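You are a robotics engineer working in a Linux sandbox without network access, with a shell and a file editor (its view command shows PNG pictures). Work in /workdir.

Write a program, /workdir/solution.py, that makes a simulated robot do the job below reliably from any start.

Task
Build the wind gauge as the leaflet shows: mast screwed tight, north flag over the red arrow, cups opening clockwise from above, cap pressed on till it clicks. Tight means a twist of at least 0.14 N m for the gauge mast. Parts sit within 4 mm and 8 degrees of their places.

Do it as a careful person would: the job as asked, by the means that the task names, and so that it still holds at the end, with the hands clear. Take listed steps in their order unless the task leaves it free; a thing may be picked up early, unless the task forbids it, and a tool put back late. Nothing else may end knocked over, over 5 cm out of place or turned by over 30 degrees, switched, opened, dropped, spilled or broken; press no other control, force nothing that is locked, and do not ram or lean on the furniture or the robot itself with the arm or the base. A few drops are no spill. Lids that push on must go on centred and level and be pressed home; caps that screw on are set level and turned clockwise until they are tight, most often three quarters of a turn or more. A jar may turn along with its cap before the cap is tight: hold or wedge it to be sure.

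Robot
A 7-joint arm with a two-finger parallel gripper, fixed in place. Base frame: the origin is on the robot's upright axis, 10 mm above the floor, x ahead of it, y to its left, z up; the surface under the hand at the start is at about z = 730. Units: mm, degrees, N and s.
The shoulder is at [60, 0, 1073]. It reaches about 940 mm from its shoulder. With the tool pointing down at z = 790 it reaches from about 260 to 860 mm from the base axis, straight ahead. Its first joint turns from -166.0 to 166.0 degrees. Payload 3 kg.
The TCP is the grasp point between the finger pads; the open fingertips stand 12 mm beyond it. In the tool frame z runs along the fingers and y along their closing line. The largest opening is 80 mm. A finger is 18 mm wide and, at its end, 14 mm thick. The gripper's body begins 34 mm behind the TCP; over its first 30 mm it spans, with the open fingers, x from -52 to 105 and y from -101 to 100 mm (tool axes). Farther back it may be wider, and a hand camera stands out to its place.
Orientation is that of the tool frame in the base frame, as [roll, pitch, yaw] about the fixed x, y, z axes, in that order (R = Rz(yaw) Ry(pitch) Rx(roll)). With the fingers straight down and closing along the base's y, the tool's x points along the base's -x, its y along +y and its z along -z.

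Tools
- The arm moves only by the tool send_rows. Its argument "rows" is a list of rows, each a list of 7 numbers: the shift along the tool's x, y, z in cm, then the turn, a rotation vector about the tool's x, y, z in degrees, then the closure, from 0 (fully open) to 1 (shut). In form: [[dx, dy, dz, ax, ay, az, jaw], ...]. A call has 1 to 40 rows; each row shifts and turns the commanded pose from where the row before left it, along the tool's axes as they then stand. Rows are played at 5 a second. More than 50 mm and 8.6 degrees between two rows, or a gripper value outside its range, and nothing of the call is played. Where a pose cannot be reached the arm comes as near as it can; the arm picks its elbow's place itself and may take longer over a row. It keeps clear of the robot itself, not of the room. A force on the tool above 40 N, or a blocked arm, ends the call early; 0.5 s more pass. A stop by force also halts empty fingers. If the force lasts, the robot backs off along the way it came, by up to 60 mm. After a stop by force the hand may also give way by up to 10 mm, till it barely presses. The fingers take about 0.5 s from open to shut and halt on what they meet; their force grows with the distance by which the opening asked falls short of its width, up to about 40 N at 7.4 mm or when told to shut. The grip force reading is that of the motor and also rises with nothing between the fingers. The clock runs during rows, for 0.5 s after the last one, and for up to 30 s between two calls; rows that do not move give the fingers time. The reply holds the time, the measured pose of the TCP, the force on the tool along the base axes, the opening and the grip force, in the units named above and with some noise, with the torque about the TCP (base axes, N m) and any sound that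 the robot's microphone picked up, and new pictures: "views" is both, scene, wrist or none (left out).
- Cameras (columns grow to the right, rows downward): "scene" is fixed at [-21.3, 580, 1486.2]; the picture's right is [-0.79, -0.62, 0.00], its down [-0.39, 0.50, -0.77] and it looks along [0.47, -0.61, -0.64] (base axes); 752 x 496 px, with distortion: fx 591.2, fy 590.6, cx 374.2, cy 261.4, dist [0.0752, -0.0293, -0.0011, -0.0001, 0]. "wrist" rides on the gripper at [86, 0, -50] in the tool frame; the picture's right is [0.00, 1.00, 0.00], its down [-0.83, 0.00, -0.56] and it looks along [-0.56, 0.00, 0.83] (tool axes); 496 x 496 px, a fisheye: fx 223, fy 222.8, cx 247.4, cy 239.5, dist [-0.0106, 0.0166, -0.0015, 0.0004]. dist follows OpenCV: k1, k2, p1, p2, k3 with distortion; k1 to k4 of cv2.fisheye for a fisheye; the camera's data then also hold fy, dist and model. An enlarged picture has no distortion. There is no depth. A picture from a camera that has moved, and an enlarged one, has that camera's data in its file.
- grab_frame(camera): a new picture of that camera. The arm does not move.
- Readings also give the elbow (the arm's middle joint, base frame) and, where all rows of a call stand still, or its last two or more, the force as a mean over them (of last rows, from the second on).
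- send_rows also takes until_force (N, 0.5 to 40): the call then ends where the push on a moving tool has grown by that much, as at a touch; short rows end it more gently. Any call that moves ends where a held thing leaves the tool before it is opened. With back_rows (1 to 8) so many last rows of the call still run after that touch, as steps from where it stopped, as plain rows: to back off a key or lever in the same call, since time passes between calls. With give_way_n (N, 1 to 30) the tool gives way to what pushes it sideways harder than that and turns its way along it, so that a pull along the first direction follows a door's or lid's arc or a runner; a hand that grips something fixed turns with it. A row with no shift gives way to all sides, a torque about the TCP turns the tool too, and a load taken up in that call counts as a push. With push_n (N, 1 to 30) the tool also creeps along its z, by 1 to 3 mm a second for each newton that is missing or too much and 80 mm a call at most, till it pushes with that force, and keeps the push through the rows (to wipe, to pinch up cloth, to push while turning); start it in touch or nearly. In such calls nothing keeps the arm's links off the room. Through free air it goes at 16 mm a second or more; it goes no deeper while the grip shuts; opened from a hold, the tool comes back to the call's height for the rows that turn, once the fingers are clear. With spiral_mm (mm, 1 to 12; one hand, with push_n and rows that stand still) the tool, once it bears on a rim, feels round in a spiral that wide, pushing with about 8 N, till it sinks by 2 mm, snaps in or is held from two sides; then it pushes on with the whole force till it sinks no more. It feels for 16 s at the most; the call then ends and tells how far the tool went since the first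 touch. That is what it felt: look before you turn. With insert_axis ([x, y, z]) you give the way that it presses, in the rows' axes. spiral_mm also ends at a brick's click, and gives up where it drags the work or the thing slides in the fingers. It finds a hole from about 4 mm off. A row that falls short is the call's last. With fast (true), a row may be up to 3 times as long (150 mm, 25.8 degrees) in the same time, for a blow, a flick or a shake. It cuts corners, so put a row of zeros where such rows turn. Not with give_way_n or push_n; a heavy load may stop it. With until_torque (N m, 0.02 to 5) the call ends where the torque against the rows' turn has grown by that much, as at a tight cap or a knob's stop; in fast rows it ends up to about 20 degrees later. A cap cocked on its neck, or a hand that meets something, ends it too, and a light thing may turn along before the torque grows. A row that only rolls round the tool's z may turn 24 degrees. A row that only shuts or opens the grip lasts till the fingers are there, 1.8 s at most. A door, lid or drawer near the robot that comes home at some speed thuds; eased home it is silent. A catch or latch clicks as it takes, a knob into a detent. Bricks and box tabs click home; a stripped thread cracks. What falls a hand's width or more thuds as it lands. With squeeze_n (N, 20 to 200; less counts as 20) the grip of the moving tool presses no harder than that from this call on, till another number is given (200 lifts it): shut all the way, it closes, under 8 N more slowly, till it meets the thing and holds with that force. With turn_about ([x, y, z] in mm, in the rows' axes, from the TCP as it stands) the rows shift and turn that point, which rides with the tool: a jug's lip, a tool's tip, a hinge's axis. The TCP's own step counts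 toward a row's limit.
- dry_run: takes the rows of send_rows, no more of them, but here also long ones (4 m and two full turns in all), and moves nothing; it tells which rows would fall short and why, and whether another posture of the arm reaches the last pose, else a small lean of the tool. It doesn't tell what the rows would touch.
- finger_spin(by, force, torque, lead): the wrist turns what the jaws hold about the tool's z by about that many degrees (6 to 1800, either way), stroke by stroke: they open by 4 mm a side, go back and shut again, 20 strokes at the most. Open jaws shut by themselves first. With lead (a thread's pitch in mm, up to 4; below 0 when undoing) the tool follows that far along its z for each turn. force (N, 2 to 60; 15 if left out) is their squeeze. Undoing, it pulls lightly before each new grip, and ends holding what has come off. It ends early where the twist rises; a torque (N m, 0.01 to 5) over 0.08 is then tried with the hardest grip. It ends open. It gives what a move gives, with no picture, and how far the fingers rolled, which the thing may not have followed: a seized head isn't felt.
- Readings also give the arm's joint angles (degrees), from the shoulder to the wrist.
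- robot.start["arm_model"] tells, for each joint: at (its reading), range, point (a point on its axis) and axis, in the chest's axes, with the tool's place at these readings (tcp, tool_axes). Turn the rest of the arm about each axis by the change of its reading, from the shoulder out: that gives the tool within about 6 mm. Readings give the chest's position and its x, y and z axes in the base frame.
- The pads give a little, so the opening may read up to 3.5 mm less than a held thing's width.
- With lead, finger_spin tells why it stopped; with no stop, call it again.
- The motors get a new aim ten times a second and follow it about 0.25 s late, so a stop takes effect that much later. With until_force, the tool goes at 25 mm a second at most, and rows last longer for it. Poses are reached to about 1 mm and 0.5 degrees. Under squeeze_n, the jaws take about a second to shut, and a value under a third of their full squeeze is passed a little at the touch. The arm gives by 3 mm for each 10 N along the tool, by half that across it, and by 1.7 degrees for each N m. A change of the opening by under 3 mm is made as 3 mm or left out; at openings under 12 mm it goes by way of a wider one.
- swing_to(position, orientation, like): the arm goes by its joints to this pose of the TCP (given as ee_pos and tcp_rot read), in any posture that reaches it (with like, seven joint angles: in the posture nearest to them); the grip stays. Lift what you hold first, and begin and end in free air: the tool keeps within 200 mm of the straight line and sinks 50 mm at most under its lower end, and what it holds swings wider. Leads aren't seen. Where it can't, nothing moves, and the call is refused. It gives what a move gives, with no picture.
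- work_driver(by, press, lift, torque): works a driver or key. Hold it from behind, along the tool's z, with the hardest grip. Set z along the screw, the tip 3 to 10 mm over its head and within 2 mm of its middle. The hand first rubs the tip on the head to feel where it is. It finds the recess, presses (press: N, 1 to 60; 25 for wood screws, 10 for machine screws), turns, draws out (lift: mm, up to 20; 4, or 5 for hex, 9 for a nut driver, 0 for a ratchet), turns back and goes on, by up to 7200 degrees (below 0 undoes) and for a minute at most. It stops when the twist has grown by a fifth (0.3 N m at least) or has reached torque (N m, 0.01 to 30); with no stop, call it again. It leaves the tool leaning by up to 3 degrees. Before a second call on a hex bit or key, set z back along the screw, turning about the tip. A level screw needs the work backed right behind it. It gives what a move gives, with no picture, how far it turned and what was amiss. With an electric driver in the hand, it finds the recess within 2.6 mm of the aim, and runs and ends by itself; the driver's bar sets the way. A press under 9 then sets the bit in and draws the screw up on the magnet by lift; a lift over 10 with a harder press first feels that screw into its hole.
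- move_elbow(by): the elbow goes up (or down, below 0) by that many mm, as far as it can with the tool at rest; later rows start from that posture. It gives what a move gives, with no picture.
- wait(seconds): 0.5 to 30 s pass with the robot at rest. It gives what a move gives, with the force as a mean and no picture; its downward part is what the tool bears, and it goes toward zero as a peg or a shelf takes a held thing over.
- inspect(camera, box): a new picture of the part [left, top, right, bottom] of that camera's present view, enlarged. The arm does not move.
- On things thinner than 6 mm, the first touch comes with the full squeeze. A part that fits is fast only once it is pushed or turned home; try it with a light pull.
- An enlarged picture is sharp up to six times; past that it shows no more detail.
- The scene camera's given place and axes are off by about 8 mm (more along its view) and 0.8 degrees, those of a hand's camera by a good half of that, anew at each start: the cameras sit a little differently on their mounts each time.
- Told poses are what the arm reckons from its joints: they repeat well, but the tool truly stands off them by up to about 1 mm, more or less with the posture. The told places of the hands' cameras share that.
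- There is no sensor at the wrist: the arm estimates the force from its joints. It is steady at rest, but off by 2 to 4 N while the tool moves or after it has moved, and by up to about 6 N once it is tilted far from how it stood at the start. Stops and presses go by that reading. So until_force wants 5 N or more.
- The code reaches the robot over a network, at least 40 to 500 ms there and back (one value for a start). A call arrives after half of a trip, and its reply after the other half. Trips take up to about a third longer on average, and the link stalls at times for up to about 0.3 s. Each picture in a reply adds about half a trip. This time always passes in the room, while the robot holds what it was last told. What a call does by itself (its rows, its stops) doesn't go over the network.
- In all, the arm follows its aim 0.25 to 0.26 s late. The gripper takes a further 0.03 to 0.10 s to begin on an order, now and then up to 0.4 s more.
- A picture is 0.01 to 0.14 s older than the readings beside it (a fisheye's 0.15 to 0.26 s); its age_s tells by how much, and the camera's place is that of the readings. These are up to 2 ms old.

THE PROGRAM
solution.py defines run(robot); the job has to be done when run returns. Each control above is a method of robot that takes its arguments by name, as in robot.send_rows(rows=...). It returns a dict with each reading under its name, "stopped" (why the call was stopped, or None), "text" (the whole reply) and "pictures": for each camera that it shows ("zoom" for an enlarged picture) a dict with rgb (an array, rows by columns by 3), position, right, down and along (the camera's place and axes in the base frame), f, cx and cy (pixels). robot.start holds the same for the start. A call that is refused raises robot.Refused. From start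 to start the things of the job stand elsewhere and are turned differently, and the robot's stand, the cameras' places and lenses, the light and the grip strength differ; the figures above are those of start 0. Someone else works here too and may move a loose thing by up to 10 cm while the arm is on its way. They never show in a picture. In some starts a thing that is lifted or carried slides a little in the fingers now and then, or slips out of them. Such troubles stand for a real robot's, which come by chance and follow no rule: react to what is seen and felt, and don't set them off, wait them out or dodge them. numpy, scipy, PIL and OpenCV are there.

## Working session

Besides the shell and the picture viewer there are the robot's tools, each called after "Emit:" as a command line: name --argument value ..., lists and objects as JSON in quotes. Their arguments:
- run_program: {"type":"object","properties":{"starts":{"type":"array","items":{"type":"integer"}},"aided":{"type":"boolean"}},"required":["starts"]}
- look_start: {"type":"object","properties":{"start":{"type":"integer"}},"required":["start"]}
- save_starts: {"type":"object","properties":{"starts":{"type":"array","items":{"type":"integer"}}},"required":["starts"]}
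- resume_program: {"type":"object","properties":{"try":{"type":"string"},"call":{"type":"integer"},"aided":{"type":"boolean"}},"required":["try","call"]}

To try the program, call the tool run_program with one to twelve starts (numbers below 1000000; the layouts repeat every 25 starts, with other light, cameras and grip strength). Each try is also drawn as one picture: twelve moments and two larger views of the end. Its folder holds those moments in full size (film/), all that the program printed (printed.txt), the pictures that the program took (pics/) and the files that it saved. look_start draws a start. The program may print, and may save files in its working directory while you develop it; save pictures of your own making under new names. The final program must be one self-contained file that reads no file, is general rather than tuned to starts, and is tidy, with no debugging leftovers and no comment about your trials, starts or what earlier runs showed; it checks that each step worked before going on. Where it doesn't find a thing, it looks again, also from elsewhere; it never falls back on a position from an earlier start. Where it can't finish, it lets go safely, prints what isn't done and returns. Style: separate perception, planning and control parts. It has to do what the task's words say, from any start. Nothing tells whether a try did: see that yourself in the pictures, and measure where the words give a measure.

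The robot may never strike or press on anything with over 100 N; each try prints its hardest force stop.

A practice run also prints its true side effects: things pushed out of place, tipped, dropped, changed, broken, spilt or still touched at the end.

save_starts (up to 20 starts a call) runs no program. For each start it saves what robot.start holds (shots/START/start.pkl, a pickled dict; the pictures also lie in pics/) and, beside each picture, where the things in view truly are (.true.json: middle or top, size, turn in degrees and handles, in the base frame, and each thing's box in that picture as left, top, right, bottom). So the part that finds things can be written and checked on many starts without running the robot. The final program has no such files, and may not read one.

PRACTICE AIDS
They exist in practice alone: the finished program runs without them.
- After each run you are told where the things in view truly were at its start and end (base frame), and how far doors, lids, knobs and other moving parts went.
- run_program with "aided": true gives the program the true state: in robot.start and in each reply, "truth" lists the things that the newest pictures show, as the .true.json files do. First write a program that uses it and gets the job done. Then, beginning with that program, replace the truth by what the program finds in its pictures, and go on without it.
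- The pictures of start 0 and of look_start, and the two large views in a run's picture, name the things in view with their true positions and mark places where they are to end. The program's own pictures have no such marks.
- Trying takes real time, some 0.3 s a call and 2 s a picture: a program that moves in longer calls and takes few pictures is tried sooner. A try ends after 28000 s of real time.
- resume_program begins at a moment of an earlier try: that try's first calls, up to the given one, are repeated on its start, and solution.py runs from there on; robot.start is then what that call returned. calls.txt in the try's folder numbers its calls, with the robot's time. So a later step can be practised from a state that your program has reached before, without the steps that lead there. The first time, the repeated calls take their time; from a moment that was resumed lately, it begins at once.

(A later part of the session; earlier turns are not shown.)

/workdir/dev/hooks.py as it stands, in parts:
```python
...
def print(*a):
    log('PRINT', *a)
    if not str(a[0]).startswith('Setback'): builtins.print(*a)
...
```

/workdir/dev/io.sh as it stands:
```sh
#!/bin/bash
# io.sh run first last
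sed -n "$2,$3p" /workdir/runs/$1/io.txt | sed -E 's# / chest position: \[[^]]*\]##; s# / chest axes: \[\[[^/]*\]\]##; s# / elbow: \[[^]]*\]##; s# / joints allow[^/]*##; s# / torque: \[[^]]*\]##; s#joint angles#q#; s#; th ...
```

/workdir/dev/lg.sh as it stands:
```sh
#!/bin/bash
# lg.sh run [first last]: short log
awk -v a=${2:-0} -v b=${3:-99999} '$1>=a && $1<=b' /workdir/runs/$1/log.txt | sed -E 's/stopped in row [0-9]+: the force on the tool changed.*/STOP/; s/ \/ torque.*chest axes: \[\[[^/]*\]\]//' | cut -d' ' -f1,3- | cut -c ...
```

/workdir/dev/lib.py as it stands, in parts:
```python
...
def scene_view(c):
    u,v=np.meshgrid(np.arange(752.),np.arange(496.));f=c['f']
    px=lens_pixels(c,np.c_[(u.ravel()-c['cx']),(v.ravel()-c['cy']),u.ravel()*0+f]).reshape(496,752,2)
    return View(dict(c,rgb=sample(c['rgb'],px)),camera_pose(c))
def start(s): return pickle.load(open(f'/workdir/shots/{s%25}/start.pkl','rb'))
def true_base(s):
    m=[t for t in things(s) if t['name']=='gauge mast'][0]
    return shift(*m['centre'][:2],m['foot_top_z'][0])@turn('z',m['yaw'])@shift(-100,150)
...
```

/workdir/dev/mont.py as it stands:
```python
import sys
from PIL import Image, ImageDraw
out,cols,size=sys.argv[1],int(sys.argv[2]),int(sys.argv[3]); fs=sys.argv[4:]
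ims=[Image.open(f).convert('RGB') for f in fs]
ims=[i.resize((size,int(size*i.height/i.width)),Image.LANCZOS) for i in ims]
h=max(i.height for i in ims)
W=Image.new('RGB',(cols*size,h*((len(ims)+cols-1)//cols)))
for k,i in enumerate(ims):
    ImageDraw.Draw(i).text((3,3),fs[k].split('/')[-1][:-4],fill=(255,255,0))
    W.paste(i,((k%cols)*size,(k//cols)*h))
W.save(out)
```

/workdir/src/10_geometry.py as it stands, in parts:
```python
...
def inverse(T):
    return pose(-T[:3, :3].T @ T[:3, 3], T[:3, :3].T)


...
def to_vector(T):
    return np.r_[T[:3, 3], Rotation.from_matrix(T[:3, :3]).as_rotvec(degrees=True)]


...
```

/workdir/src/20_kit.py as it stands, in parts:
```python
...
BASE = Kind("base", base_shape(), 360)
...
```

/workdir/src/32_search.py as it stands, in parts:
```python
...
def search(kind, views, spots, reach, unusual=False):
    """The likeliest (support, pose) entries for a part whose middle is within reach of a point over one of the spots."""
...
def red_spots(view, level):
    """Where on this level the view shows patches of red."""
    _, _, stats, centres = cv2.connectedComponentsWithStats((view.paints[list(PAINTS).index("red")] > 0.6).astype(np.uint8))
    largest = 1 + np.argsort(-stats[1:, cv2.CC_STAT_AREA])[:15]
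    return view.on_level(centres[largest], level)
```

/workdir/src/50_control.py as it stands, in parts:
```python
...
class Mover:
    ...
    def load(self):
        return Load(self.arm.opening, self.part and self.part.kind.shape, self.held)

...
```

View /workdir/pics/a.png

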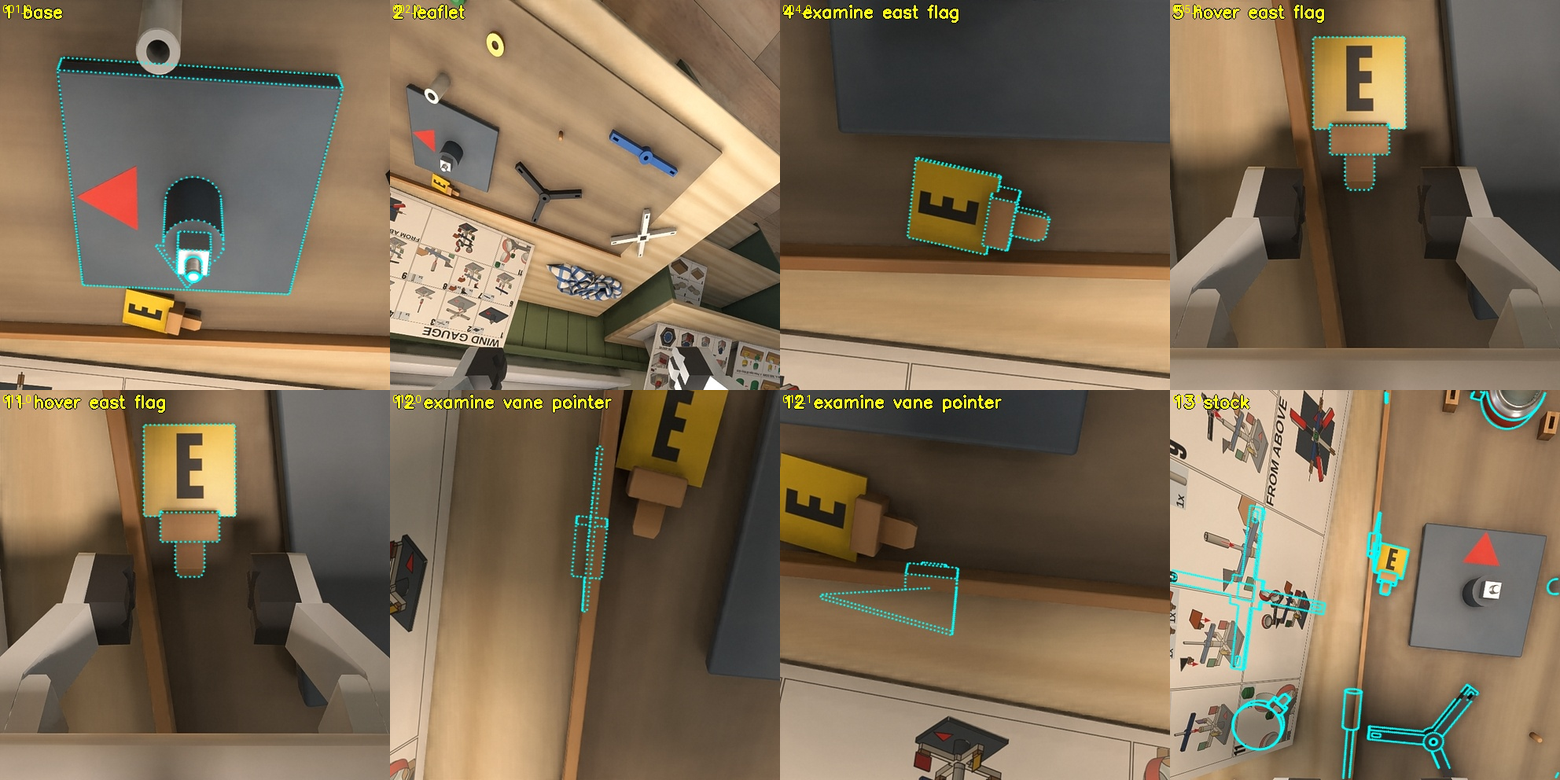

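```bash
cd /workdir && cat src/30_views.py src/32_search.py src/34_calibrate.py
```

```text
# =============================================================================
# Perception: views and the fitting of shapes to their edges
# =============================================================================

def camera_pose(picture):
    return pose(picture["position"], np.c_[picture["right"], picture["down"], picture["along"]])


def lens_pixels(lens, points):
    """Where points in the camera's frame fall in its whole, distorted picture."""
    x, y, z = np.atleast_2d(points).T
    k = np.r_[lens.get("dist", ()), np.zeros(5)]
    if lens.get("model") == "fisheye":
        r = np.maximum(np.hypot(x, y), 1e-9)
        a = np.arctan2(r, z)
        scale = a * (1 + k[0] * a ** 2 + k[1] * a ** 4 + k[2] * a ** 6 + k[3] * a ** 8) / r
    else:
        z = np.maximum(z, 1.0)
        r2 = np.minimum((x * x + y * y) / z ** 2, 1.0)
        scale = (1 + k[0] * r2 + k[1] * r2 ** 2 + k[4] * r2 ** 3) / z
    return np.c_[x * scale * lens["f"] + lens["cx"], y * scale * lens.get("fy", lens["f"]) + lens["cy"]]


class View:
    """An enlarged picture, which has no distortion, and the pose of its camera."""

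    def __init__(self, picture, camera):
        self.rgb = picture["rgb"]
        self.f = picture["f"]
        self.centre = np.array([picture["cx"], picture["cy"]])
        self.size = np.array(self.rgb.shape[1::-1])
        self.told = camera_pose(picture)
        self.camera = camera
        self.blockers = []
        self.tone = cv2.GaussianBlur(np.sqrt(self.rgb.astype(np.float32) + 12) * 16, (0, 0), 0.9)
        self._clues, self._erased = None, 0

    def paints(self):
        return paint_maps(self.rgb)

    def clues(self, point):
        """The coarse maps, at the scale that suits the first point asked about."""
        if self._clues is None:
            self._clues = Clues(self, point)
        for shape, T in self.blockers[self._erased:]:
            for solid in shape.solids if shape is not BASE.shape else ():
                self._clues.erase(self.project(apply(T, solid.corners)))
        self._erased = len(self.blockers)
        return self._clues

    def account_for(self, shape, T):
        """Notes a known thing: it hides what is behind it, and no other part is sought in it."""
        middle = apply(T, shape.middle)
        if self.contains(self.project(middle), -1.3 * shape.radius * self.pixels_per_mm(middle)):
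            self.blockers.append((shape, T))

    @property
    def eye(self):
        return self.camera[:3, 3]

    def local(self, points):
        return (points - self.eye) @ self.camera[:3, :3]

    def project(self, points):
        local = self.local(np.asarray(points, float))
        return local[..., :2] / np.maximum(local[..., 2:], 1.0) * self.f + self.centre

    def rays(self, pixels):
        flat = (np.asarray(pixels, float) - self.centre) / self.f
        return unit(np.concatenate([flat, np.ones_like(flat[..., :1])], axis=-1) @ self.camera[:3, :3].T)

    def on_level(self, pixels, z):
        rays = self.rays(pixels)
        return self.eye + rays * (z - self.eye[2]) / np.minimum(rays[..., 2:], -1e-3)

    def contains(self, pixels, border=2):
        return np.all((pixels >= border) & (pixels < self.size - 1 - border), axis=-1)

    def pixels_per_mm(self, point):
        return self.f / max(self.local(point)[2], 1.0)

    def hidden(self, points):
        hidden = np.zeros(len(points), bool)
        for shape, T in self.blockers:
            back = inverse(T)
            hidden |= shape.hides(apply(back, self.eye), apply(back, points))
        return hidden


def sample(image, pixels):
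    """The image's values between its pixels, for an n x m x 2 array of places."""
    return cv2.remap(image, pixels.astype(np.float32), None, cv2.INTER_LINEAR, borderMode=cv2.BORDER_REPLICATE)


def visible_edges(shape, T, view):
    """The indices of the shape's edge samples that the view shows."""
    eye = apply(inverse(T), view.eye)
    sight = eye - shape.edge
    left = np.einsum("nd,nd->n", sight, shape.edge_left) > 0
    right = np.einsum("nd,nd->n", sight, shape.edge_right) > 0
    index = np.flatnonzero((left ^ right) | (left & shape.edge_sharp))
    index = index[view.contains(view.project(apply(T, shape.edge[index])))]
    index = index[~shape.hides(eye, shape.edge[index])]
    return index[~view.hidden(apply(T, shape.edge[index]))]


def visible_skin(shape, T, view):
    """The indices of the shape's skin samples that the view shows."""
    eye = apply(inverse(T), view.eye)
    index = np.flatnonzero(np.einsum("nd,nd->n", unit(eye - shape.skin), shape.skin_normal) > 0.25)
    index = index[view.contains(view.project(apply(T, shape.skin[index])))]
    index = index[~shape.hides(eye, shape.skin[index])]
    return index[~view.hidden(apply(T, shape.skin[index]))]


def edge_pixels(shape, T, view, index):
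    """The pixels of these edge samples and the unit normals of their edges in the picture."""
    points = apply(T, shape.edge[index])
    pixels = view.project(points)
    along = unit(view.project(points + 0.1 * shape.edge_along[index] @ T[:3, :3].T) - pixels)
    return pixels, along[:, ::-1] * (1, -1)


@dataclass
class EdgeMatch:
    """Edge samples of a shape and the picture's edges found next to them."""
    view: View
    index: np.ndarray
    points: np.ndarray
    normals: np.ndarray
    targets: np.ndarray
    weights: np.ndarray
    scale: float

    def misses(self, T):
        """How far each sample lies from its edge, in pixels."""
        return np.sum(self.view.project(apply(T, self.points)) * self.normals, axis=1) - self.targets


def match_edges(shape, T, view, reach, index=None):
    """Looks up to reach mm to both sides of each visible edge for a step in colour."""
    index = visible_edges(shape, T, view) if index is None else index
    scale = view.pixels_per_mm(apply(T, shape.middle))
    if len(index) == 0:
        return EdgeMatch(view, index, np.zeros((0, 3)), np.zeros((0, 2)), np.zeros(0), np.zeros(0), scale)
    pixels, normals = edge_pixels(shape, T, view, index)
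    span = int(np.clip(np.ceil(reach * scale), 2, 40))
    steps = np.arange(-span - 2, span + 3)
    line = pixels[:, None] + steps[:, None] * normals[:, None]
    side = 1.5 * (normals[:, ::-1] * (1, -1))[:, None]
    before, middle, after = (sample(view.tone, line + k * side) for k in (-1, 0, 1))
    profile = (before + middle + after) / 3
    across = np.linalg.norm(profile[:, 2:] - profile[:, :-2], axis=2) / 2
    lengthwise = np.linalg.norm(after - before, axis=2)[:, 2:-2] / 3
    low, peak, high = across[:, :-2], across[:, 1:-1], across[:, 2:]
    strength = np.where((peak >= low) & (peak > high), np.maximum(peak - lengthwise - 1.0, 0), 0)
    merit = strength / (strength + 5.0) * np.exp(-0.7 * (steps[2:-2] / span) ** 2)
    row, best = np.arange(len(index)), merit.argmax(axis=1)
    low, peak, high, strength = (a[row, best] for a in (low, peak, high, strength))
    offsets = steps[2:-2][best] + np.clip(0.5 * (high - low) / np.maximum(2 * peak - low - high, 1e-6), -1, 1)
    targets = np.sum(pixels * normals, axis=1) + offsets
    return EdgeMatch(view, index, shape.edge[index], normals, targets, strength / (strength + 2.0), scale)


def edge_support(shape, T, views):
    """The share of the shape's visible edges that the views show at this pose."""
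    shares = []
    for view in views:
        match = match_edges(shape, T, view, 0.7)
        if len(match.index) >= 12:
            width = max(1.0, 0.35 * match.scale)
            shares.append(np.mean(np.minimum(1.5 * match.weights, 1) * np.exp(-0.5 * (match.misses(T) / width) ** 2)))
    return float(np.mean(shares)) if shares else 0.0


FREE = (30, 30, 30, 40, 40, 40)
LEVEL = (30, 30, 30, 0.01, 0.01, 40)


def fit_pose(shape, T, views, reaches=(3, 2, 1.2, 0.7), freedom=FREE, frame=None):
    """Moves the pose until the shape's edges lie on those of the views.

    freedom tells how far the pose may be off along and about the axes of frame,
    which by default are the base's axes through the shape's middle.
    """
    frame = pose(apply(T, shape.middle)) if frame is None else frame
    start = inverse(frame) @ T
    prior = np.diag(1 / np.square(freedom, dtype=float))
    change = np.zeros(6)
    for reach in reaches:
        matches = [m for m in (match_edges(shape, T, view, reach) for view in views) if len(m.index)]
        for narrowing in (0.7, 0.45, 0.3):
            normal, gradient = prior.copy(), prior @ change
            for match in matches:
                misses = match.misses(T)
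                slopes = _slopes(match, T, frame, change[:3])
                width = max(0.7, narrowing * reach * match.scale)
                weights = 0.1 * match.weights / (1 + (misses / width) ** 2) ** 2
                normal += slopes.T @ (slopes * weights[:, None])
                gradient += slopes.T @ (weights * misses)
            change -= np.linalg.solve(normal + np.eye(6) * 2e-3, gradient)
            T = frame @ from_vector(change) @ start
    return T


def _slopes(match, T, frame, pivot):
    """How each miss grows with shifts along and turns about the frame's axes."""
    view, points = match.view, apply(T, match.points)
    local = view.local(points)
    depth = local[:, 2:]
    slope = np.c_[match.normals, -np.sum(match.normals * local[:, :2] / depth, axis=1)] * view.f / depth
    slope = slope @ view.camera[:3, :3].T @ frame[:3, :3]
    return np.c_[slope, np.radians(np.cross(apply(inverse(frame), points) - pivot, slope))]


# =============================================================================
# Perception: the search for a part's pose
# =============================================================================

# The ranges of hue, saturation and brightness (against the picture's median) in which each paint shows.
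ANY = (-1000, 1000)
PAINTS = {"red": ((-12, 14), (0.48, 1), ANY), "orange": ((18, 32), (0.5, 1), ANY),
          "yellow": ((40, 64), (0.48, 1), ANY), "brass": ((38, 70), (0.1, 1), (0.6, 9)),
          "green": ((85, 165), (0.24, 1), ANY), "blue": ((195, 240), (0.26, 1), ANY),
          "purple": ((255, 325), (0.2, 1), ANY), "wood": ((21, 37), (0.48, 1), ANY),
          "white": (ANY, (0, 0.23), (0.75, 9)), "black": (ANY, (0, 0.5), (0, 0.62)),
          "slate": (ANY, (0, 0.2), (0.2, 1.3)), "steel": (ANY, (0, 0.24), ANY)}
GRID = 2.0
DIRECTIONS = 8


def paint_maps(rgb):
    """For each paint, how well each pixel agrees with it."""
    def within(values, limits, softness):
        return np.clip(1 + np.minimum(values - limits[0], limits[1] - values) / softness, 0, 1)

    hue, saturation, value = cv2.split(cv2.cvtColor(cv2.blur(rgb.astype(np.float32) / 255, (3, 3)), cv2.COLOR_RGB2HSV))
    value = value / max(np.median(value), 0.1)
    return np.array([within(wrap(hue - np.mean(h)) + np.mean(h), h, 5) * within(saturation, s, 0.1) * within(value, v, 0.2)
                     for h, s, v in PAINTS.values()], np.float32)


def edge_maps(tone):
    """For each direction of an edge's normal, how clearly each pixel shows such an edge."""
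    gx, gy = (cv2.Sobel(tone, -1, *order, scale=1 / 8) for order in ((1, 0), (0, 1)))
    angles = np.arange(DIRECTIONS) * np.pi / DIRECTIONS
    across = np.array([np.linalg.norm(gx * float(np.cos(a)) + gy * float(np.sin(a)), axis=2) for a in angles])
    strength = np.maximum(across - 1.7 * np.roll(across, DIRECTIONS // 2, axis=0) - 1.0, 0)
    return strength / (strength + 2.5)


def paint_numbers(shape):
    """The number of each skin sample's paint; -1 where it has none."""
    numbers = {paint: k for k, paint in enumerate(PAINTS)}
    return np.array([numbers.get(paint, -1) for paint in shape.skin_paint])


class Clues:
    """Coarse maps of a view's edges and paints, in which many poses are scored quickly."""
    BORDER, UNSEEN = 120, 50

    def __init__(self, view, point):
        self.step = max(1.0, GRID * view.pixels_per_mm(point))
        spread = cv2.getStructuringElement(cv2.MORPH_ELLIPSE, (int(1.3 * self.step) | 1,) * 2)
        layers = [cv2.GaussianBlur(cv2.dilate(m, spread), (0, 0), 0.4 * self.step) for m in edge_maps(view.tone)]
        layers = [cv2.resize(m, None, fx=1 / self.step, fy=1 / self.step, interpolation=cv2.INTER_AREA)
                  for m in [*layers, *view.paints]]
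        self.maps = np.pad((np.array(layers) * 255).astype(np.uint8), ((0, 0), (self.BORDER,) * 2, (self.BORDER,) * 2),
                           constant_values=self.UNSEEN)

    def erase(self, outline):
        """Forgets what lies within these pixels' hull: it is accounted for."""
        hull = cv2.convexHull(np.floor((outline + 0.5) / self.step).astype(np.int32) + self.BORDER)
        mask = cv2.fillConvexPoly(np.zeros(self.maps.shape[1:], np.uint8), hull, 1)
        self.maps[:, cv2.dilate(mask, None) > 0] = self.UNSEEN

    def scores(self, layers, pixels, steps):
        """The mean clue under these samples, for every shift of up to so many steps."""
        if len(layers) == 0:
            return np.full((2 * steps + 1,) * 2, 0.5)
        windows = np.lib.stride_tricks.sliding_window_view(self.maps, (2 * steps + 1,) * 2, axis=(1, 2))
        corners = np.floor((pixels + 0.5) / self.step).astype(int) + self.BORDER - steps
        x, y = np.clip(corners, 0, np.array(windows.shape[2:0:-1]) - 1).T
        return windows[layers, y, x].sum(axis=0, dtype=np.uint16) / (255.0 * len(layers))


def thinned(index, count):
    return index if len(index) <= count else index[np.linspace(0, len(index) - 1, count).astype(int)]


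class Template:
    """A shape's samples, for coarse scoring."""

    def __init__(self, shape):
        self.shape = shape
        paints = paint_numbers(shape)
        self.painted = thinned(np.flatnonzero(paints >= 0), 200)
        self.paints = paints

    def may_show(self, view, spot, reach):
        """Whether the view has edges and the shape's main paint near the spot."""
        clues = view.clues(spot)
        x, y = (view.project(spot + 10 * UP) / clues.step).astype(int) + clues.BORDER
        steps = int((reach + 10) / GRID)
        window = clues.maps[:, y - steps:y + steps + 1, x - steps:x + steps + 1]
        likely = window[:DIRECTIONS].max(axis=0) > 100
        if len(self.painted):
            likely &= window[DIRECTIONS + np.bincount(self.paints[self.painted]).argmax()] > 100
        return likely.sum() >= 6

    def best_shift(self, T, view, steps):
        """The best score among shifts of the pose across the view, and that shift in pixels."""
        shape = self.shape
        clues = view.clues(apply(T, shape.middle))
        sight = unit(apply(inverse(T), view.eye) - shape.middle)
        left, right = shape.edge_left @ sight > 0, shape.edge_right @ sight > 0
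        pixels, normals = edge_pixels(shape, T, view, thinned(np.flatnonzero((left ^ right) | (left & shape.edge_sharp)), 110))
        layers = np.round(np.arctan2(normals[:, 1], normals[:, 0]) * DIRECTIONS / np.pi).astype(int) % DIRECTIONS
        skin = self.painted[shape.skin_normal[self.painted] @ sight > 0.3]
        paint = clues.scores(DIRECTIONS + self.paints[skin], view.project(apply(T, shape.skin[skin])), steps)
        scores = clues.scores(layers, pixels, steps) * (0.15 + paint)
        y, x = np.unravel_index(scores.argmax(), scores.shape)
        return scores[y, x], (np.array([x, y]) - steps) * clues.step

    def slid(self, T, view, reach):
        """The pose shifted on its level, by about reach at most, to where it scores best; and that score."""
        middle = apply(T, self.shape.middle)
        score, offset = self.best_shift(T, view, int(np.ceil(reach / GRID)))
        return score, shift(*view.on_level(view.project(middle) + offset, middle[2]) - middle) @ T

    def at_best_height(self, T, view, views):
        """The pose shifted along the view's line of sight to where the other views agree best."""
        middle = apply(T, self.shape.middle)
        ray = (view.eye - middle) / (view.eye - middle)[2]
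        others = [other for other in views if other is not view]
        poses = [shift(*ray * rise) @ T for rise in (0, 4, -4, -9, 8, 13, -14, 18)]
        return max(poses, key=lambda P: sum(self.best_shift(P, other, 0)[0] for other in others))


def paint_support(shape, T, views):
    """The share of the shape's visible paint that the views show at this pose."""
    paints = paint_numbers(shape)
    values = []
    for view in views:
        index = visible_skin(shape, T, view)
        index = index[paints[index] >= 0]
        x, y = view.project(apply(T, shape.skin[index])).round().astype(int).T
        values.append(view.paints[paints[index], y, x])
    values = np.concatenate(values) if values else []
    return float(np.mean(values)) if len(values) else 0.7


def support(shape, T, views):
    """How well the views bear out the pose, from 0 to 1."""
    return edge_support(shape, T, views) * min(1.0, 0.2 + 1.25 * paint_support(shape, T, views))


def resting_turns(kind, unusual):
    """Orientations in which the part rests on a level top; unusual ones are those of a fallen or leaning part."""
    def all_round(rest, period, spacing):
        count = int(np.radians(period) * kind.shape.radius / spacing) + 1
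        return [turn("z", yaw) @ rest for yaw in np.linspace(0, period, count, endpoint=False)]

    turns = []
    for rest in kind.falls if unusual else kind.rests:
        turns += all_round(rest, kind.period if abs(rest[2, 2]) > 0.99 else 360, 4.5)
    if unusual and kind.period:
        for rest, lean in itertools.product(kind.rests, (22, 45) if kind.shape.radius < 60 else (9,)):
            for way in np.arange(0, kind.period if rest[2, 2] > 0.99 else 360, 45):
                turns += all_round(turn("x", lean) @ turn("z", way) @ rest, 360, 6.5)
    return turns


def set_down(shape, turned, spot):
    """The pose with this orientation whose middle is over the spot and whose lowest point is on its level."""
    middle = apply(turned, shape.middle)
    return shift(spot[0] - middle[0], spot[1] - middle[1], spot[2] - (shape.corners @ turned[2, :3]).min()) @ turned


def showing(views, point, border=2):
    """The views that show the point, those that show it best first."""
    def merit(view):
        return view.pixels_per_mm(point) * (1.2 - np.abs(view.project(point) / view.size * 2 - 1).max())

    return sorted((view for view in views if view.contains(view.project(point), border)), key=merit, reverse=True)


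def distinct(scored, shape, count, at_one_place):
    """The best of (score, pose, ...) entries, leaving out those that are much like better ones."""
    kept, middles = [], []
    for entry in sorted(scored, key=lambda e: -e[0]):
        T = entry[1] @ shift(*shape.middle)
        gaps = np.reshape([gap(T, other) for other in middles], (-1, 2))
        if not np.any(np.all(gaps < (7, 25), axis=1)) and np.sum(gaps[:, 0] < 35) < at_one_place:
            kept.append(entry)
            middles.append(T)
            if len(kept) == count:
                break
    return kept


def refine(shape, T, views, reaches=(3.5, 2.5, 1.5, 1.0, 0.7)):
    """The fitted pose near T and its support."""
    views = showing(views, apply(T, shape.middle))[:3]
    T = fit_pose(shape, T, views, reaches, (20, 20, 5, 6, 6, 30))
    return support(shape, T, views), T


def ring_evidence(T, views):
    """How clearly the views show the ring in a cup's bottom where this pose puts it."""
    radii, angles = np.meshgrid(np.arange(17.0, 23.5, 0.3), np.radians(np.arange(0, 360, 6)))
    ring = np.stack([radii * np.cos(angles), np.full_like(radii, 10.6), CUP_CENTRE + radii * np.sin(angles)], axis=-1)
    offsets = [(x, 0, z) for x, z in itertools.product(np.linspace(-1.2, 1.2, 5), repeat=2)]

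    def roundness(view, offset):
        slopes = np.diff(sample(view.tone, view.project(apply(T, ring + offset))).mean(axis=2), axis=1)
        return np.linalg.norm(np.mean(slopes / (np.linalg.norm(slopes, axis=1, keepdims=True) + 4), axis=0))

    facing = [view for view in views if abs(unit(view.eye - T[:3, 3]) @ T[:3, 1]) > 0.55]
    return sum(max(roundness(view, offset) for offset in offsets) for view in facing) / max(len(facing), 1)


def right_side_up(fit, views):
    """A cup's outline is nearly the same either way round; the ring in its bottom tells which way it faces."""
    views = showing(views, apply(fit[1], CUP.shape.middle))[:3]
    other = refine(CUP.shape, fit[1] @ shift(y=-2) @ turn("z", 180), views)
    return max(fit, other, key=lambda entry: entry[0] + ring_evidence(entry[1], views)) if views else fit


def search(kind, views, spots, reach, unusual=False):
    """The likeliest (support, pose) entries for a part whose middle is within reach of a point over one of the spots."""
    template = Template(kind.shape)
    turns = resting_turns(kind, unusual)
    guesses = []
    for spot in spots:
        for view in showing(views, spot, -30)[:1]:
            if template.may_show(view, spot, reach):
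                guesses += [(*template.slid(set_down(kind.shape, turned, spot), view, reach), view) for turned in turns]
    fits = []
    for _, T, view in distinct(guesses, kind.shape, 8, 6 if len(spots) == 1 else 3):
        T = template.at_best_height(T, view, showing(views, apply(T, kind.shape.middle)))
        fit = refine(kind.shape, T, views)
        fits.append(right_side_up(fit, views) if kind is CUP and fit[0] > 0.3 else fit)
    return sorted(fits, key=lambda fit: -fit[0])


def red_spots(view, level):
    """Where on this level the view shows patches of red."""
    _, _, stats, centres = cv2.connectedComponentsWithStats((view.paints[list(PAINTS).index("red")] > 0.6).astype(np.uint8))
    largest = 1 + np.argsort(-stats[1:, cv2.CC_STAT_AREA])[:15]
    return view.on_level(centres[largest], level)


def calibrate(views, base):
    """From views of the base: the error of the wrist camera's told mount, and the base's pose.

    The views' cameras are set right on the way.
    """
    def unpack(x):
        return from_vector(x[:6]), base @ from_vector(np.r_[x[6:9], 0, 0, x[9]])

    def misses(x):
        error, T = unpack(x)
        for view in views:
            view.camera = view.told @ error
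        return np.concatenate([m.misses(T) * np.sqrt(m.weights) for m in matches] + [x[:3] / 5, x[3:6] / 0.5])

    alone = [fit_pose(BASE.shape, base, [view], (10, 7, 4, 2, 1), (8, 8, 8, 0.5, 0.5, 2)) for view in views]
    matches = [match_edges(BASE.shape, T, view, 1.0) for T, view in zip(alone, views)
               if edge_support(BASE.shape, T, [view]) > 0.35]
    x = np.zeros(10)
    for reach in (2.0, 1.2, 1.0, 1.0):
        x = least_squares(misses, x, loss="soft_l1", f_scale=0.7).x
        misses(x)
        matches = [match_edges(BASE.shape, unpack(x)[1], view, reach) for view in views]
    return unpack(x)
```

```bash
cd /workdir && cat > dev/basetray.py <<'EOF'
exec(open('/workdir/dev/lib.py').read())
from multiprocessing import Pool
def f(s):
    v=scene_view(start(s)['pictures']['scene'])
    fits=search(BASE,[v],red_spots(v,745.),55)
    if not fits: return s,None
    return s,round(fits[0][0],2),to_vector(inverse(true_base(s))@fits[0][1]).round()[[0,1,2,5]],to_vector(true_base(s)).round()[[0,1,2,5]]
for r in Pool(2).map(f,range(25)): print(*r)
EOF
python3 dev/basetray.py; dev/io.sh 018_start3 486 488 | cut -c1-420;  dev/io.sh 018_start3 494 495 | cut -c1-420; dev/io.sh 018_start3 503 504 | cut -c1-420
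```

```text
0 0.68 [ 2. -1.  4. -0.] [594. -95. 739. -85.]
1 0.78 [-15.   1.  -9.   0.] [482. 447. 755. -48.]
2 0.74 [-1. 14.  1.  0.] [475. 518. 745. -39.]
3 0.74 [ 3. 11.  1. -1.] [517. 518. 745. -48.]
4 0.78 [10. 12.  1.  0.] [623.  38. 743. -90.]
5 0.69 [  2. -18.   1.  -0.] [492. 388. 742. -42.]
6 0.81 [-14.  20. -10.   0.] [508. 445. 755. -45.]
7 0.85 [-1.  9. -8. -0.] [588. 383. 756. -51.]
8 0.79 [ 3. 20. -5.  0.] [437. 454. 749. -45.]
9 0.6 [ 29.  -6. -10.  -0.] [641. -47. 755. -84.]
10 0.84 [ 13.  22. -11.   0.] [456. 346. 756. -48.]
11 0.82 [11. -1. -5. -0.] [480. 386. 753. -44.]
12 0.82 [ -2. -23.  -5.   0.] [522. 499. 747. -41.]
13 0.82 [ 11.  13. -10.   0.] [417. 438. 757. -43.]
14 0.79 [48. 23. -5. -0.] [509. 412. 752. -38.]
15 0.75 [ 5. 30. -7.  0.] [475. 522. 752. -39.]
16 0.82 [  7.   4. -11.   0.] [451. 449. 756. -42.]
17 0.79 [ -1.   1. -13.  -0.] [565. 527. 757. -41.]
18 0.81 [ 9. 27. -5.  1.] [441. 410. 749. -41.]
19 0.64 [  6. -12.  -7.   0.] [402. 481. 751. -41.]
20 0.83 [11.  0. -8.  0.] [557. 474. 753. -49.]
21 0.78 [-10.  12.  -1.   0.] [461. 395. 745. -52.]
22 0.81 [ -6.  -0. -12.  -0.] [581. 336. 757. -47.]
23 0.76 [-11.   6.  -4.   0.] [561. 357. 748. -46.]
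24 0.79 [-3. -6. -2.  1.] [509. 368. 744. -48.]
486 send_rows {'rows': (1, '[0 0 0 0 0 0]'), 'squeeze_n': 200.0} -> t: 903.8 / ee_pos: [686.0, 499.5, 958.1] / tcp_rot: [-167.4, 0.7, -50.1] / force: [0.3, -0.2, -0.5] / mean force: [0.17, -0.37, -0.54] / opening: 31.5 / gripper_force: 0.1 / q: [37.2, 46.9, 1.9, 68.1, -0.5, 52.4, -91.3]
487 swing_to {'position': '[696.4 533.3 836.8]', 'orientation': '[-180 -25 34.4]', 'like': '[41.1 58.9 -1.4 70.1 -3.2 26.1 -171.3]'} -> t: 906.4 / ee_pos: [700.1, 528.0, 863.4] / tcp_rot: [-173.1, -22.2, 16.9] / force: [0.2, -0.7, 0.4] / opening: 31.5 / gripper_force: 0.1 / q: [38.9, 56.5, 1.1, 69.5, -5.3, 31.0, -154.9] / the forearm leant on something, up to 14 N / stops so far: 1 / stopped: the arm was blocked
488 swing_to {'position': '[685.7 499.4 959.7]', 'orientation': '[-167.4 0.6 -50]', 'like': '[38.3 46.7 0.2 68.2 1 52.6 -92]'} -> t: 908.9 / ee_pos: [685.6, 498.8, 959.2] / tcp_rot: [-167.5, 0.8, -50.1] / force: [-0.2, -0.1, -0.6] / opening: 31.5 / gripper_force: 0.0 / q: [37.4, 46.8, 1.5, 68.2, 0.1, 52.6, -91.5] / the forearm leant on something, up to 6 N / stops so far: 1
494 send_rows {'rows': (1, '[0 0 0 0 0 0]'), 'squeeze_n': 200.0} -> t: 919.6 / ee_pos: [660.3, 523.9, 958.5] / tcp_rot: [167.6, 0.8, 129.9] / force: [-0.2, 0.0, -0.2] / mean force: [-0.16, -0.04, -0.17] / opening: 31.5 / gripper_force: 0.1 / q: [43.0, 46.0, -2.5, 69.7, 0.8, 52.0, 91.0]/ stops so far: 1
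495 swing_to {'position': '[696.6 533.3 840.2]', 'orientation': '[-180 20 -145.5]', 'like': '[40.8 60.3 -0.9 64.7 -2.2 35.1 7.5]'} -> t: 922.3 / ee_pos: [697.3, 539.1, 864.7] / tcp_rot: [177.4, 20.5, -151.4] / force: [0.1, -0.2, 0.3] / opening: 31.5 / gripper_force: 0.1 / q: [40.5, 58.6, -0.2, 64.3, -2.4, 36.5, 13.1] / the forearm leant on something, up to 42 N / hardest press of base, trunk or arm so far: 40 N / sto
503 swing_to {'position': '[717.4 547.8 837.1]', 'orientation': '[-180 -35 34.5]', 'like': '[41.8 63.1 -3 67.2 -4.4 15 -169.4]'} -> t: 938.5 / ee_pos: [718.0, 547.2, 836.1] / tcp_rot: [179.7, -35.0, 34.6] / force: [0.7, 0.3, -0.1] / opening: 43.7 / gripper_force: 0.1 / q: [41.0, 63.3, -2.1, 66.9, -7.1, 15.1, -167.6] / the forearm leant on something, up to 12 N / hardest press of base, trunk or arm so far: 40 N / stop
504 send_rows {'rows': (12, '[-31.7 -0.9 45 0.3 -0 0.1]'), 'until_force': 9} -> t: 941.5 / ee_pos: [720.5, 546.5, 797.0] / tcp_rot: [180.0, -35.3, 34.4] / force: [0.2, 0.6, -0.1] / opening: 43.7 / gripper_force: 0.0 / q: [40.4, 69.1, -1.7, 62.4, -7.9, 13.5, -167.0]/ the forearm leant on something, up to 32 N / hardest press of base, trunk or arm so far: 40 N / stops so far: 3 / stopped in row 12: the arm was blocked 
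```

View /workdir/runs/018_start3/film.png

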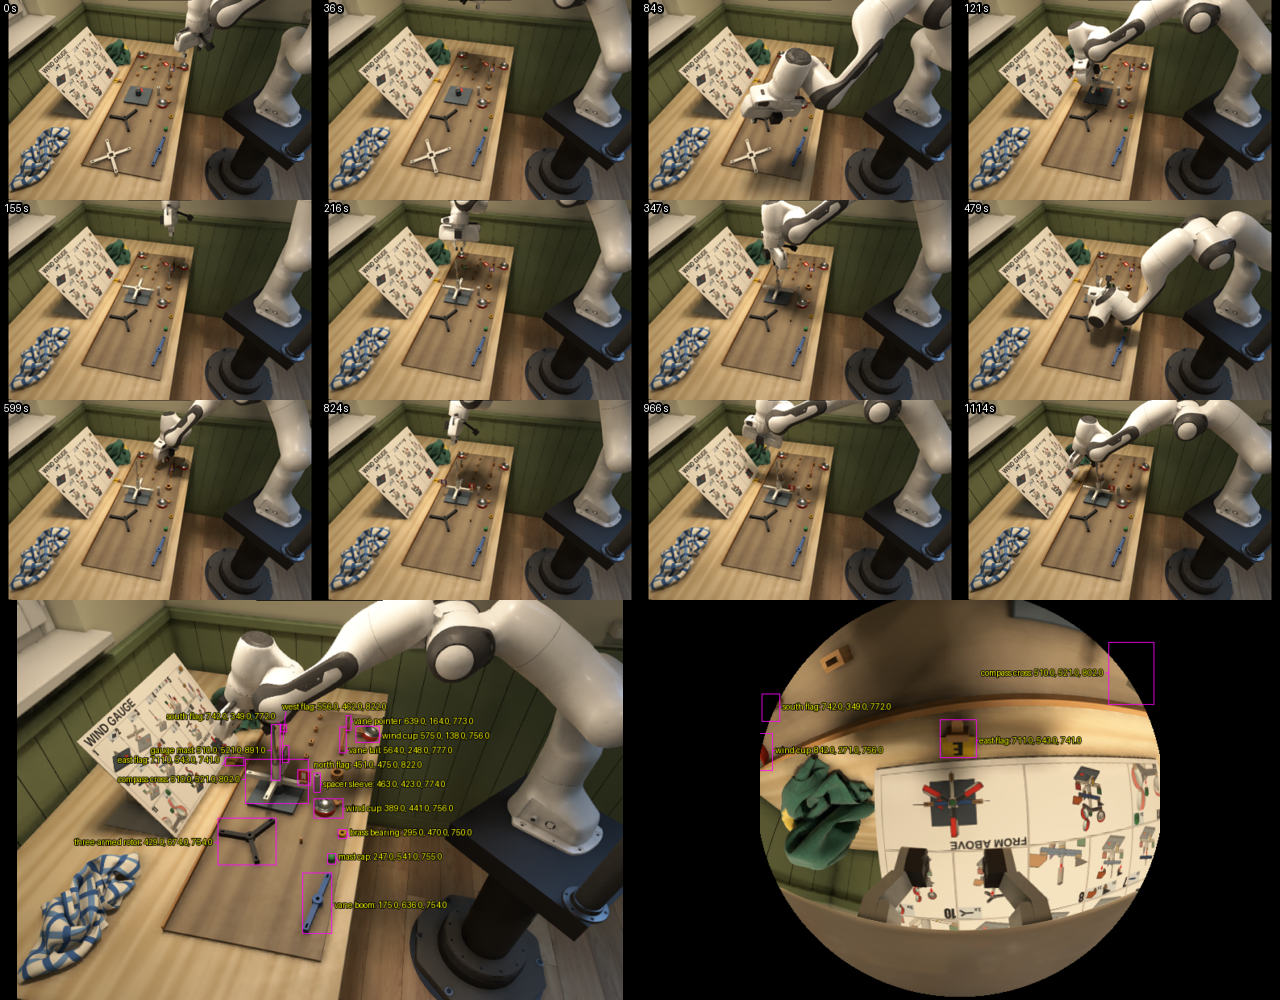

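```bash
cd /workdir && cat > /tmp/a.py <<'EOF'
exec(open('/workdir/dev/lib.py').read())
for s in (0,1,3,4,8,11):
    w=pickle.load(open(sorted(glob.glob(f'runs/018_start{s}/ov/w*.pkl'))[0],'rb'))
    print(s,to_vector(inverse(true_base(s))@w['tray']), None if w['leaflet'] is None else to_vector(inverse(w['tray'])@w['leaflet']))
EOF
python3 /tmp/a.py; dev/lg.sh 018_start4 0 40; ls runs/018_start4/ov | head -20;  python3 dev/mont.py pics/a.png 5 330 runs/018_start4/ov/{001_?,003_?}.jpg; python3 -c "
import pickle;print(pickle.load(open('/workdir/shots/0/start.pkl','rb'))['arm_model'])"
```

```text
0 [ 0.23  0.68  0.97  0.    0.   -0.28] [-46.35 190.77  -9.     0.     0.     0.85]
1 [ 0.31  0.72 -0.45  0.    0.   -0.15] [-28.76 215.97  -9.    -0.    -0.     1.31]
3 [ 0.71  0.89 -0.71  0.    0.   -0.28] [  5.18 196.62  -9.     0.    -0.    -2.02]
4 [ 0.19 -1.12 -0.67  0.    0.   89.88] None
8 [ 0.25  0.32  0.05  0.    0.   -0.06] [ -7.05 210.48  -9.    -0.     0.     5.04]
11 [-0.63  0.43  0.18  0.    0.   -0.11] [-36.57 192.07  -9.    -0.    -0.     2.51]
19 #1 base [-1.3 7.4 -10.6 0.3 -0.3 0.3]
22 #2 leaflet
37 stock compass cross 0.30 [923 -36 751 10 -11 -96]
37 stock vane boom 0.34 [474 279 745 -6 -7 -95]
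37 stock three-armed rotor 0.81 [642 213 740 0 -0 120]
37 stock gauge mast 0.45 [745 164 742 1 -130 -124]
37 stock vane tail 0.65 [475 -175 754 -0 0 -89]
37 stock vane pointer 0.48 [742 82 742 -16 -19 -89]
37 stock wind cup 0.70 [654 -161 746 -72 -65 65]
37 stock wind cup 0.68 [722 -239 750 34 -107 -107]
37 stock wind cup 0.28 [879 244 785 106 -13 -31]
37 stock north flag 0.45 [742 -168 742 -34 -36 -81]
37 stock east flag 0.74 [721 35 748 100 -6 -5]
37 stock south flag 0.21 [427 -235 741 -1 -1 158]
37 stock west flag 0.61 [494 -223 751 67 90 75]
37 stock spacer sleeve 0.72 [529 20 742 0 -0 13]
37 stock mast cap 0.79 [432 35 743 0 0 8]
37 stock brass bearing 0.82 [455 81 741 0 0 4]
37 #3 stock
001.pkl
001_0.jpg
001_1.jpg
001_2.jpg
001_3.jpg
001_4.jpg
002.pkl
002_0.jpg
003.pkl
003_0.jpg
003_1.jpg
003_2.jpg
003_3.jpg
003_4.jpg
004.pkl
004_0.jpg
004_1.jpg
005.pkl
005_0.jpg
006.pkl
{'at': [2.2, -10.51, -6.24, 143.66, -1.59, 46.82, -2.92], 'range': [[-164.0, 164.0], [-99.0, 99.0], [-164.0, 164.0], [6.0, 174.0], [-164.0, 164.0], [-33.0, 179.0], [-209.0, 119.0]], 'point': [[60.0, 0.0, 0.0], [60.0, 0.0, 0.0], [2.4, -2.2, 310.7], [83.3, -8.1, 325.7], [419.2, -27.2, 123.0], [419.2, -27.2, 123.0], [507.0, -31.6, 15.9]], 'axis': [[0.0, 0.0, 1.0], [-0.0384, 0.9993, 0.0], [-0.1823, -0.007, 0.9832], [0.0687, 0.9974, 0.0198], [0.7281, -0.0365, -0.6844], [0.0498, 0.9988, -0.0004], [-0.0003, -0.0003, -1.0]], 'slides': [False, False, False, False, False, False, False], 'tcp': [507.0, -31.6, -84.1], 'tool_axes': [[-1.0, -0.0012, 0.0003], [-0.0012, 1.0, -0.0003], [-0.0003, -0.0003, -1.0]]}
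```

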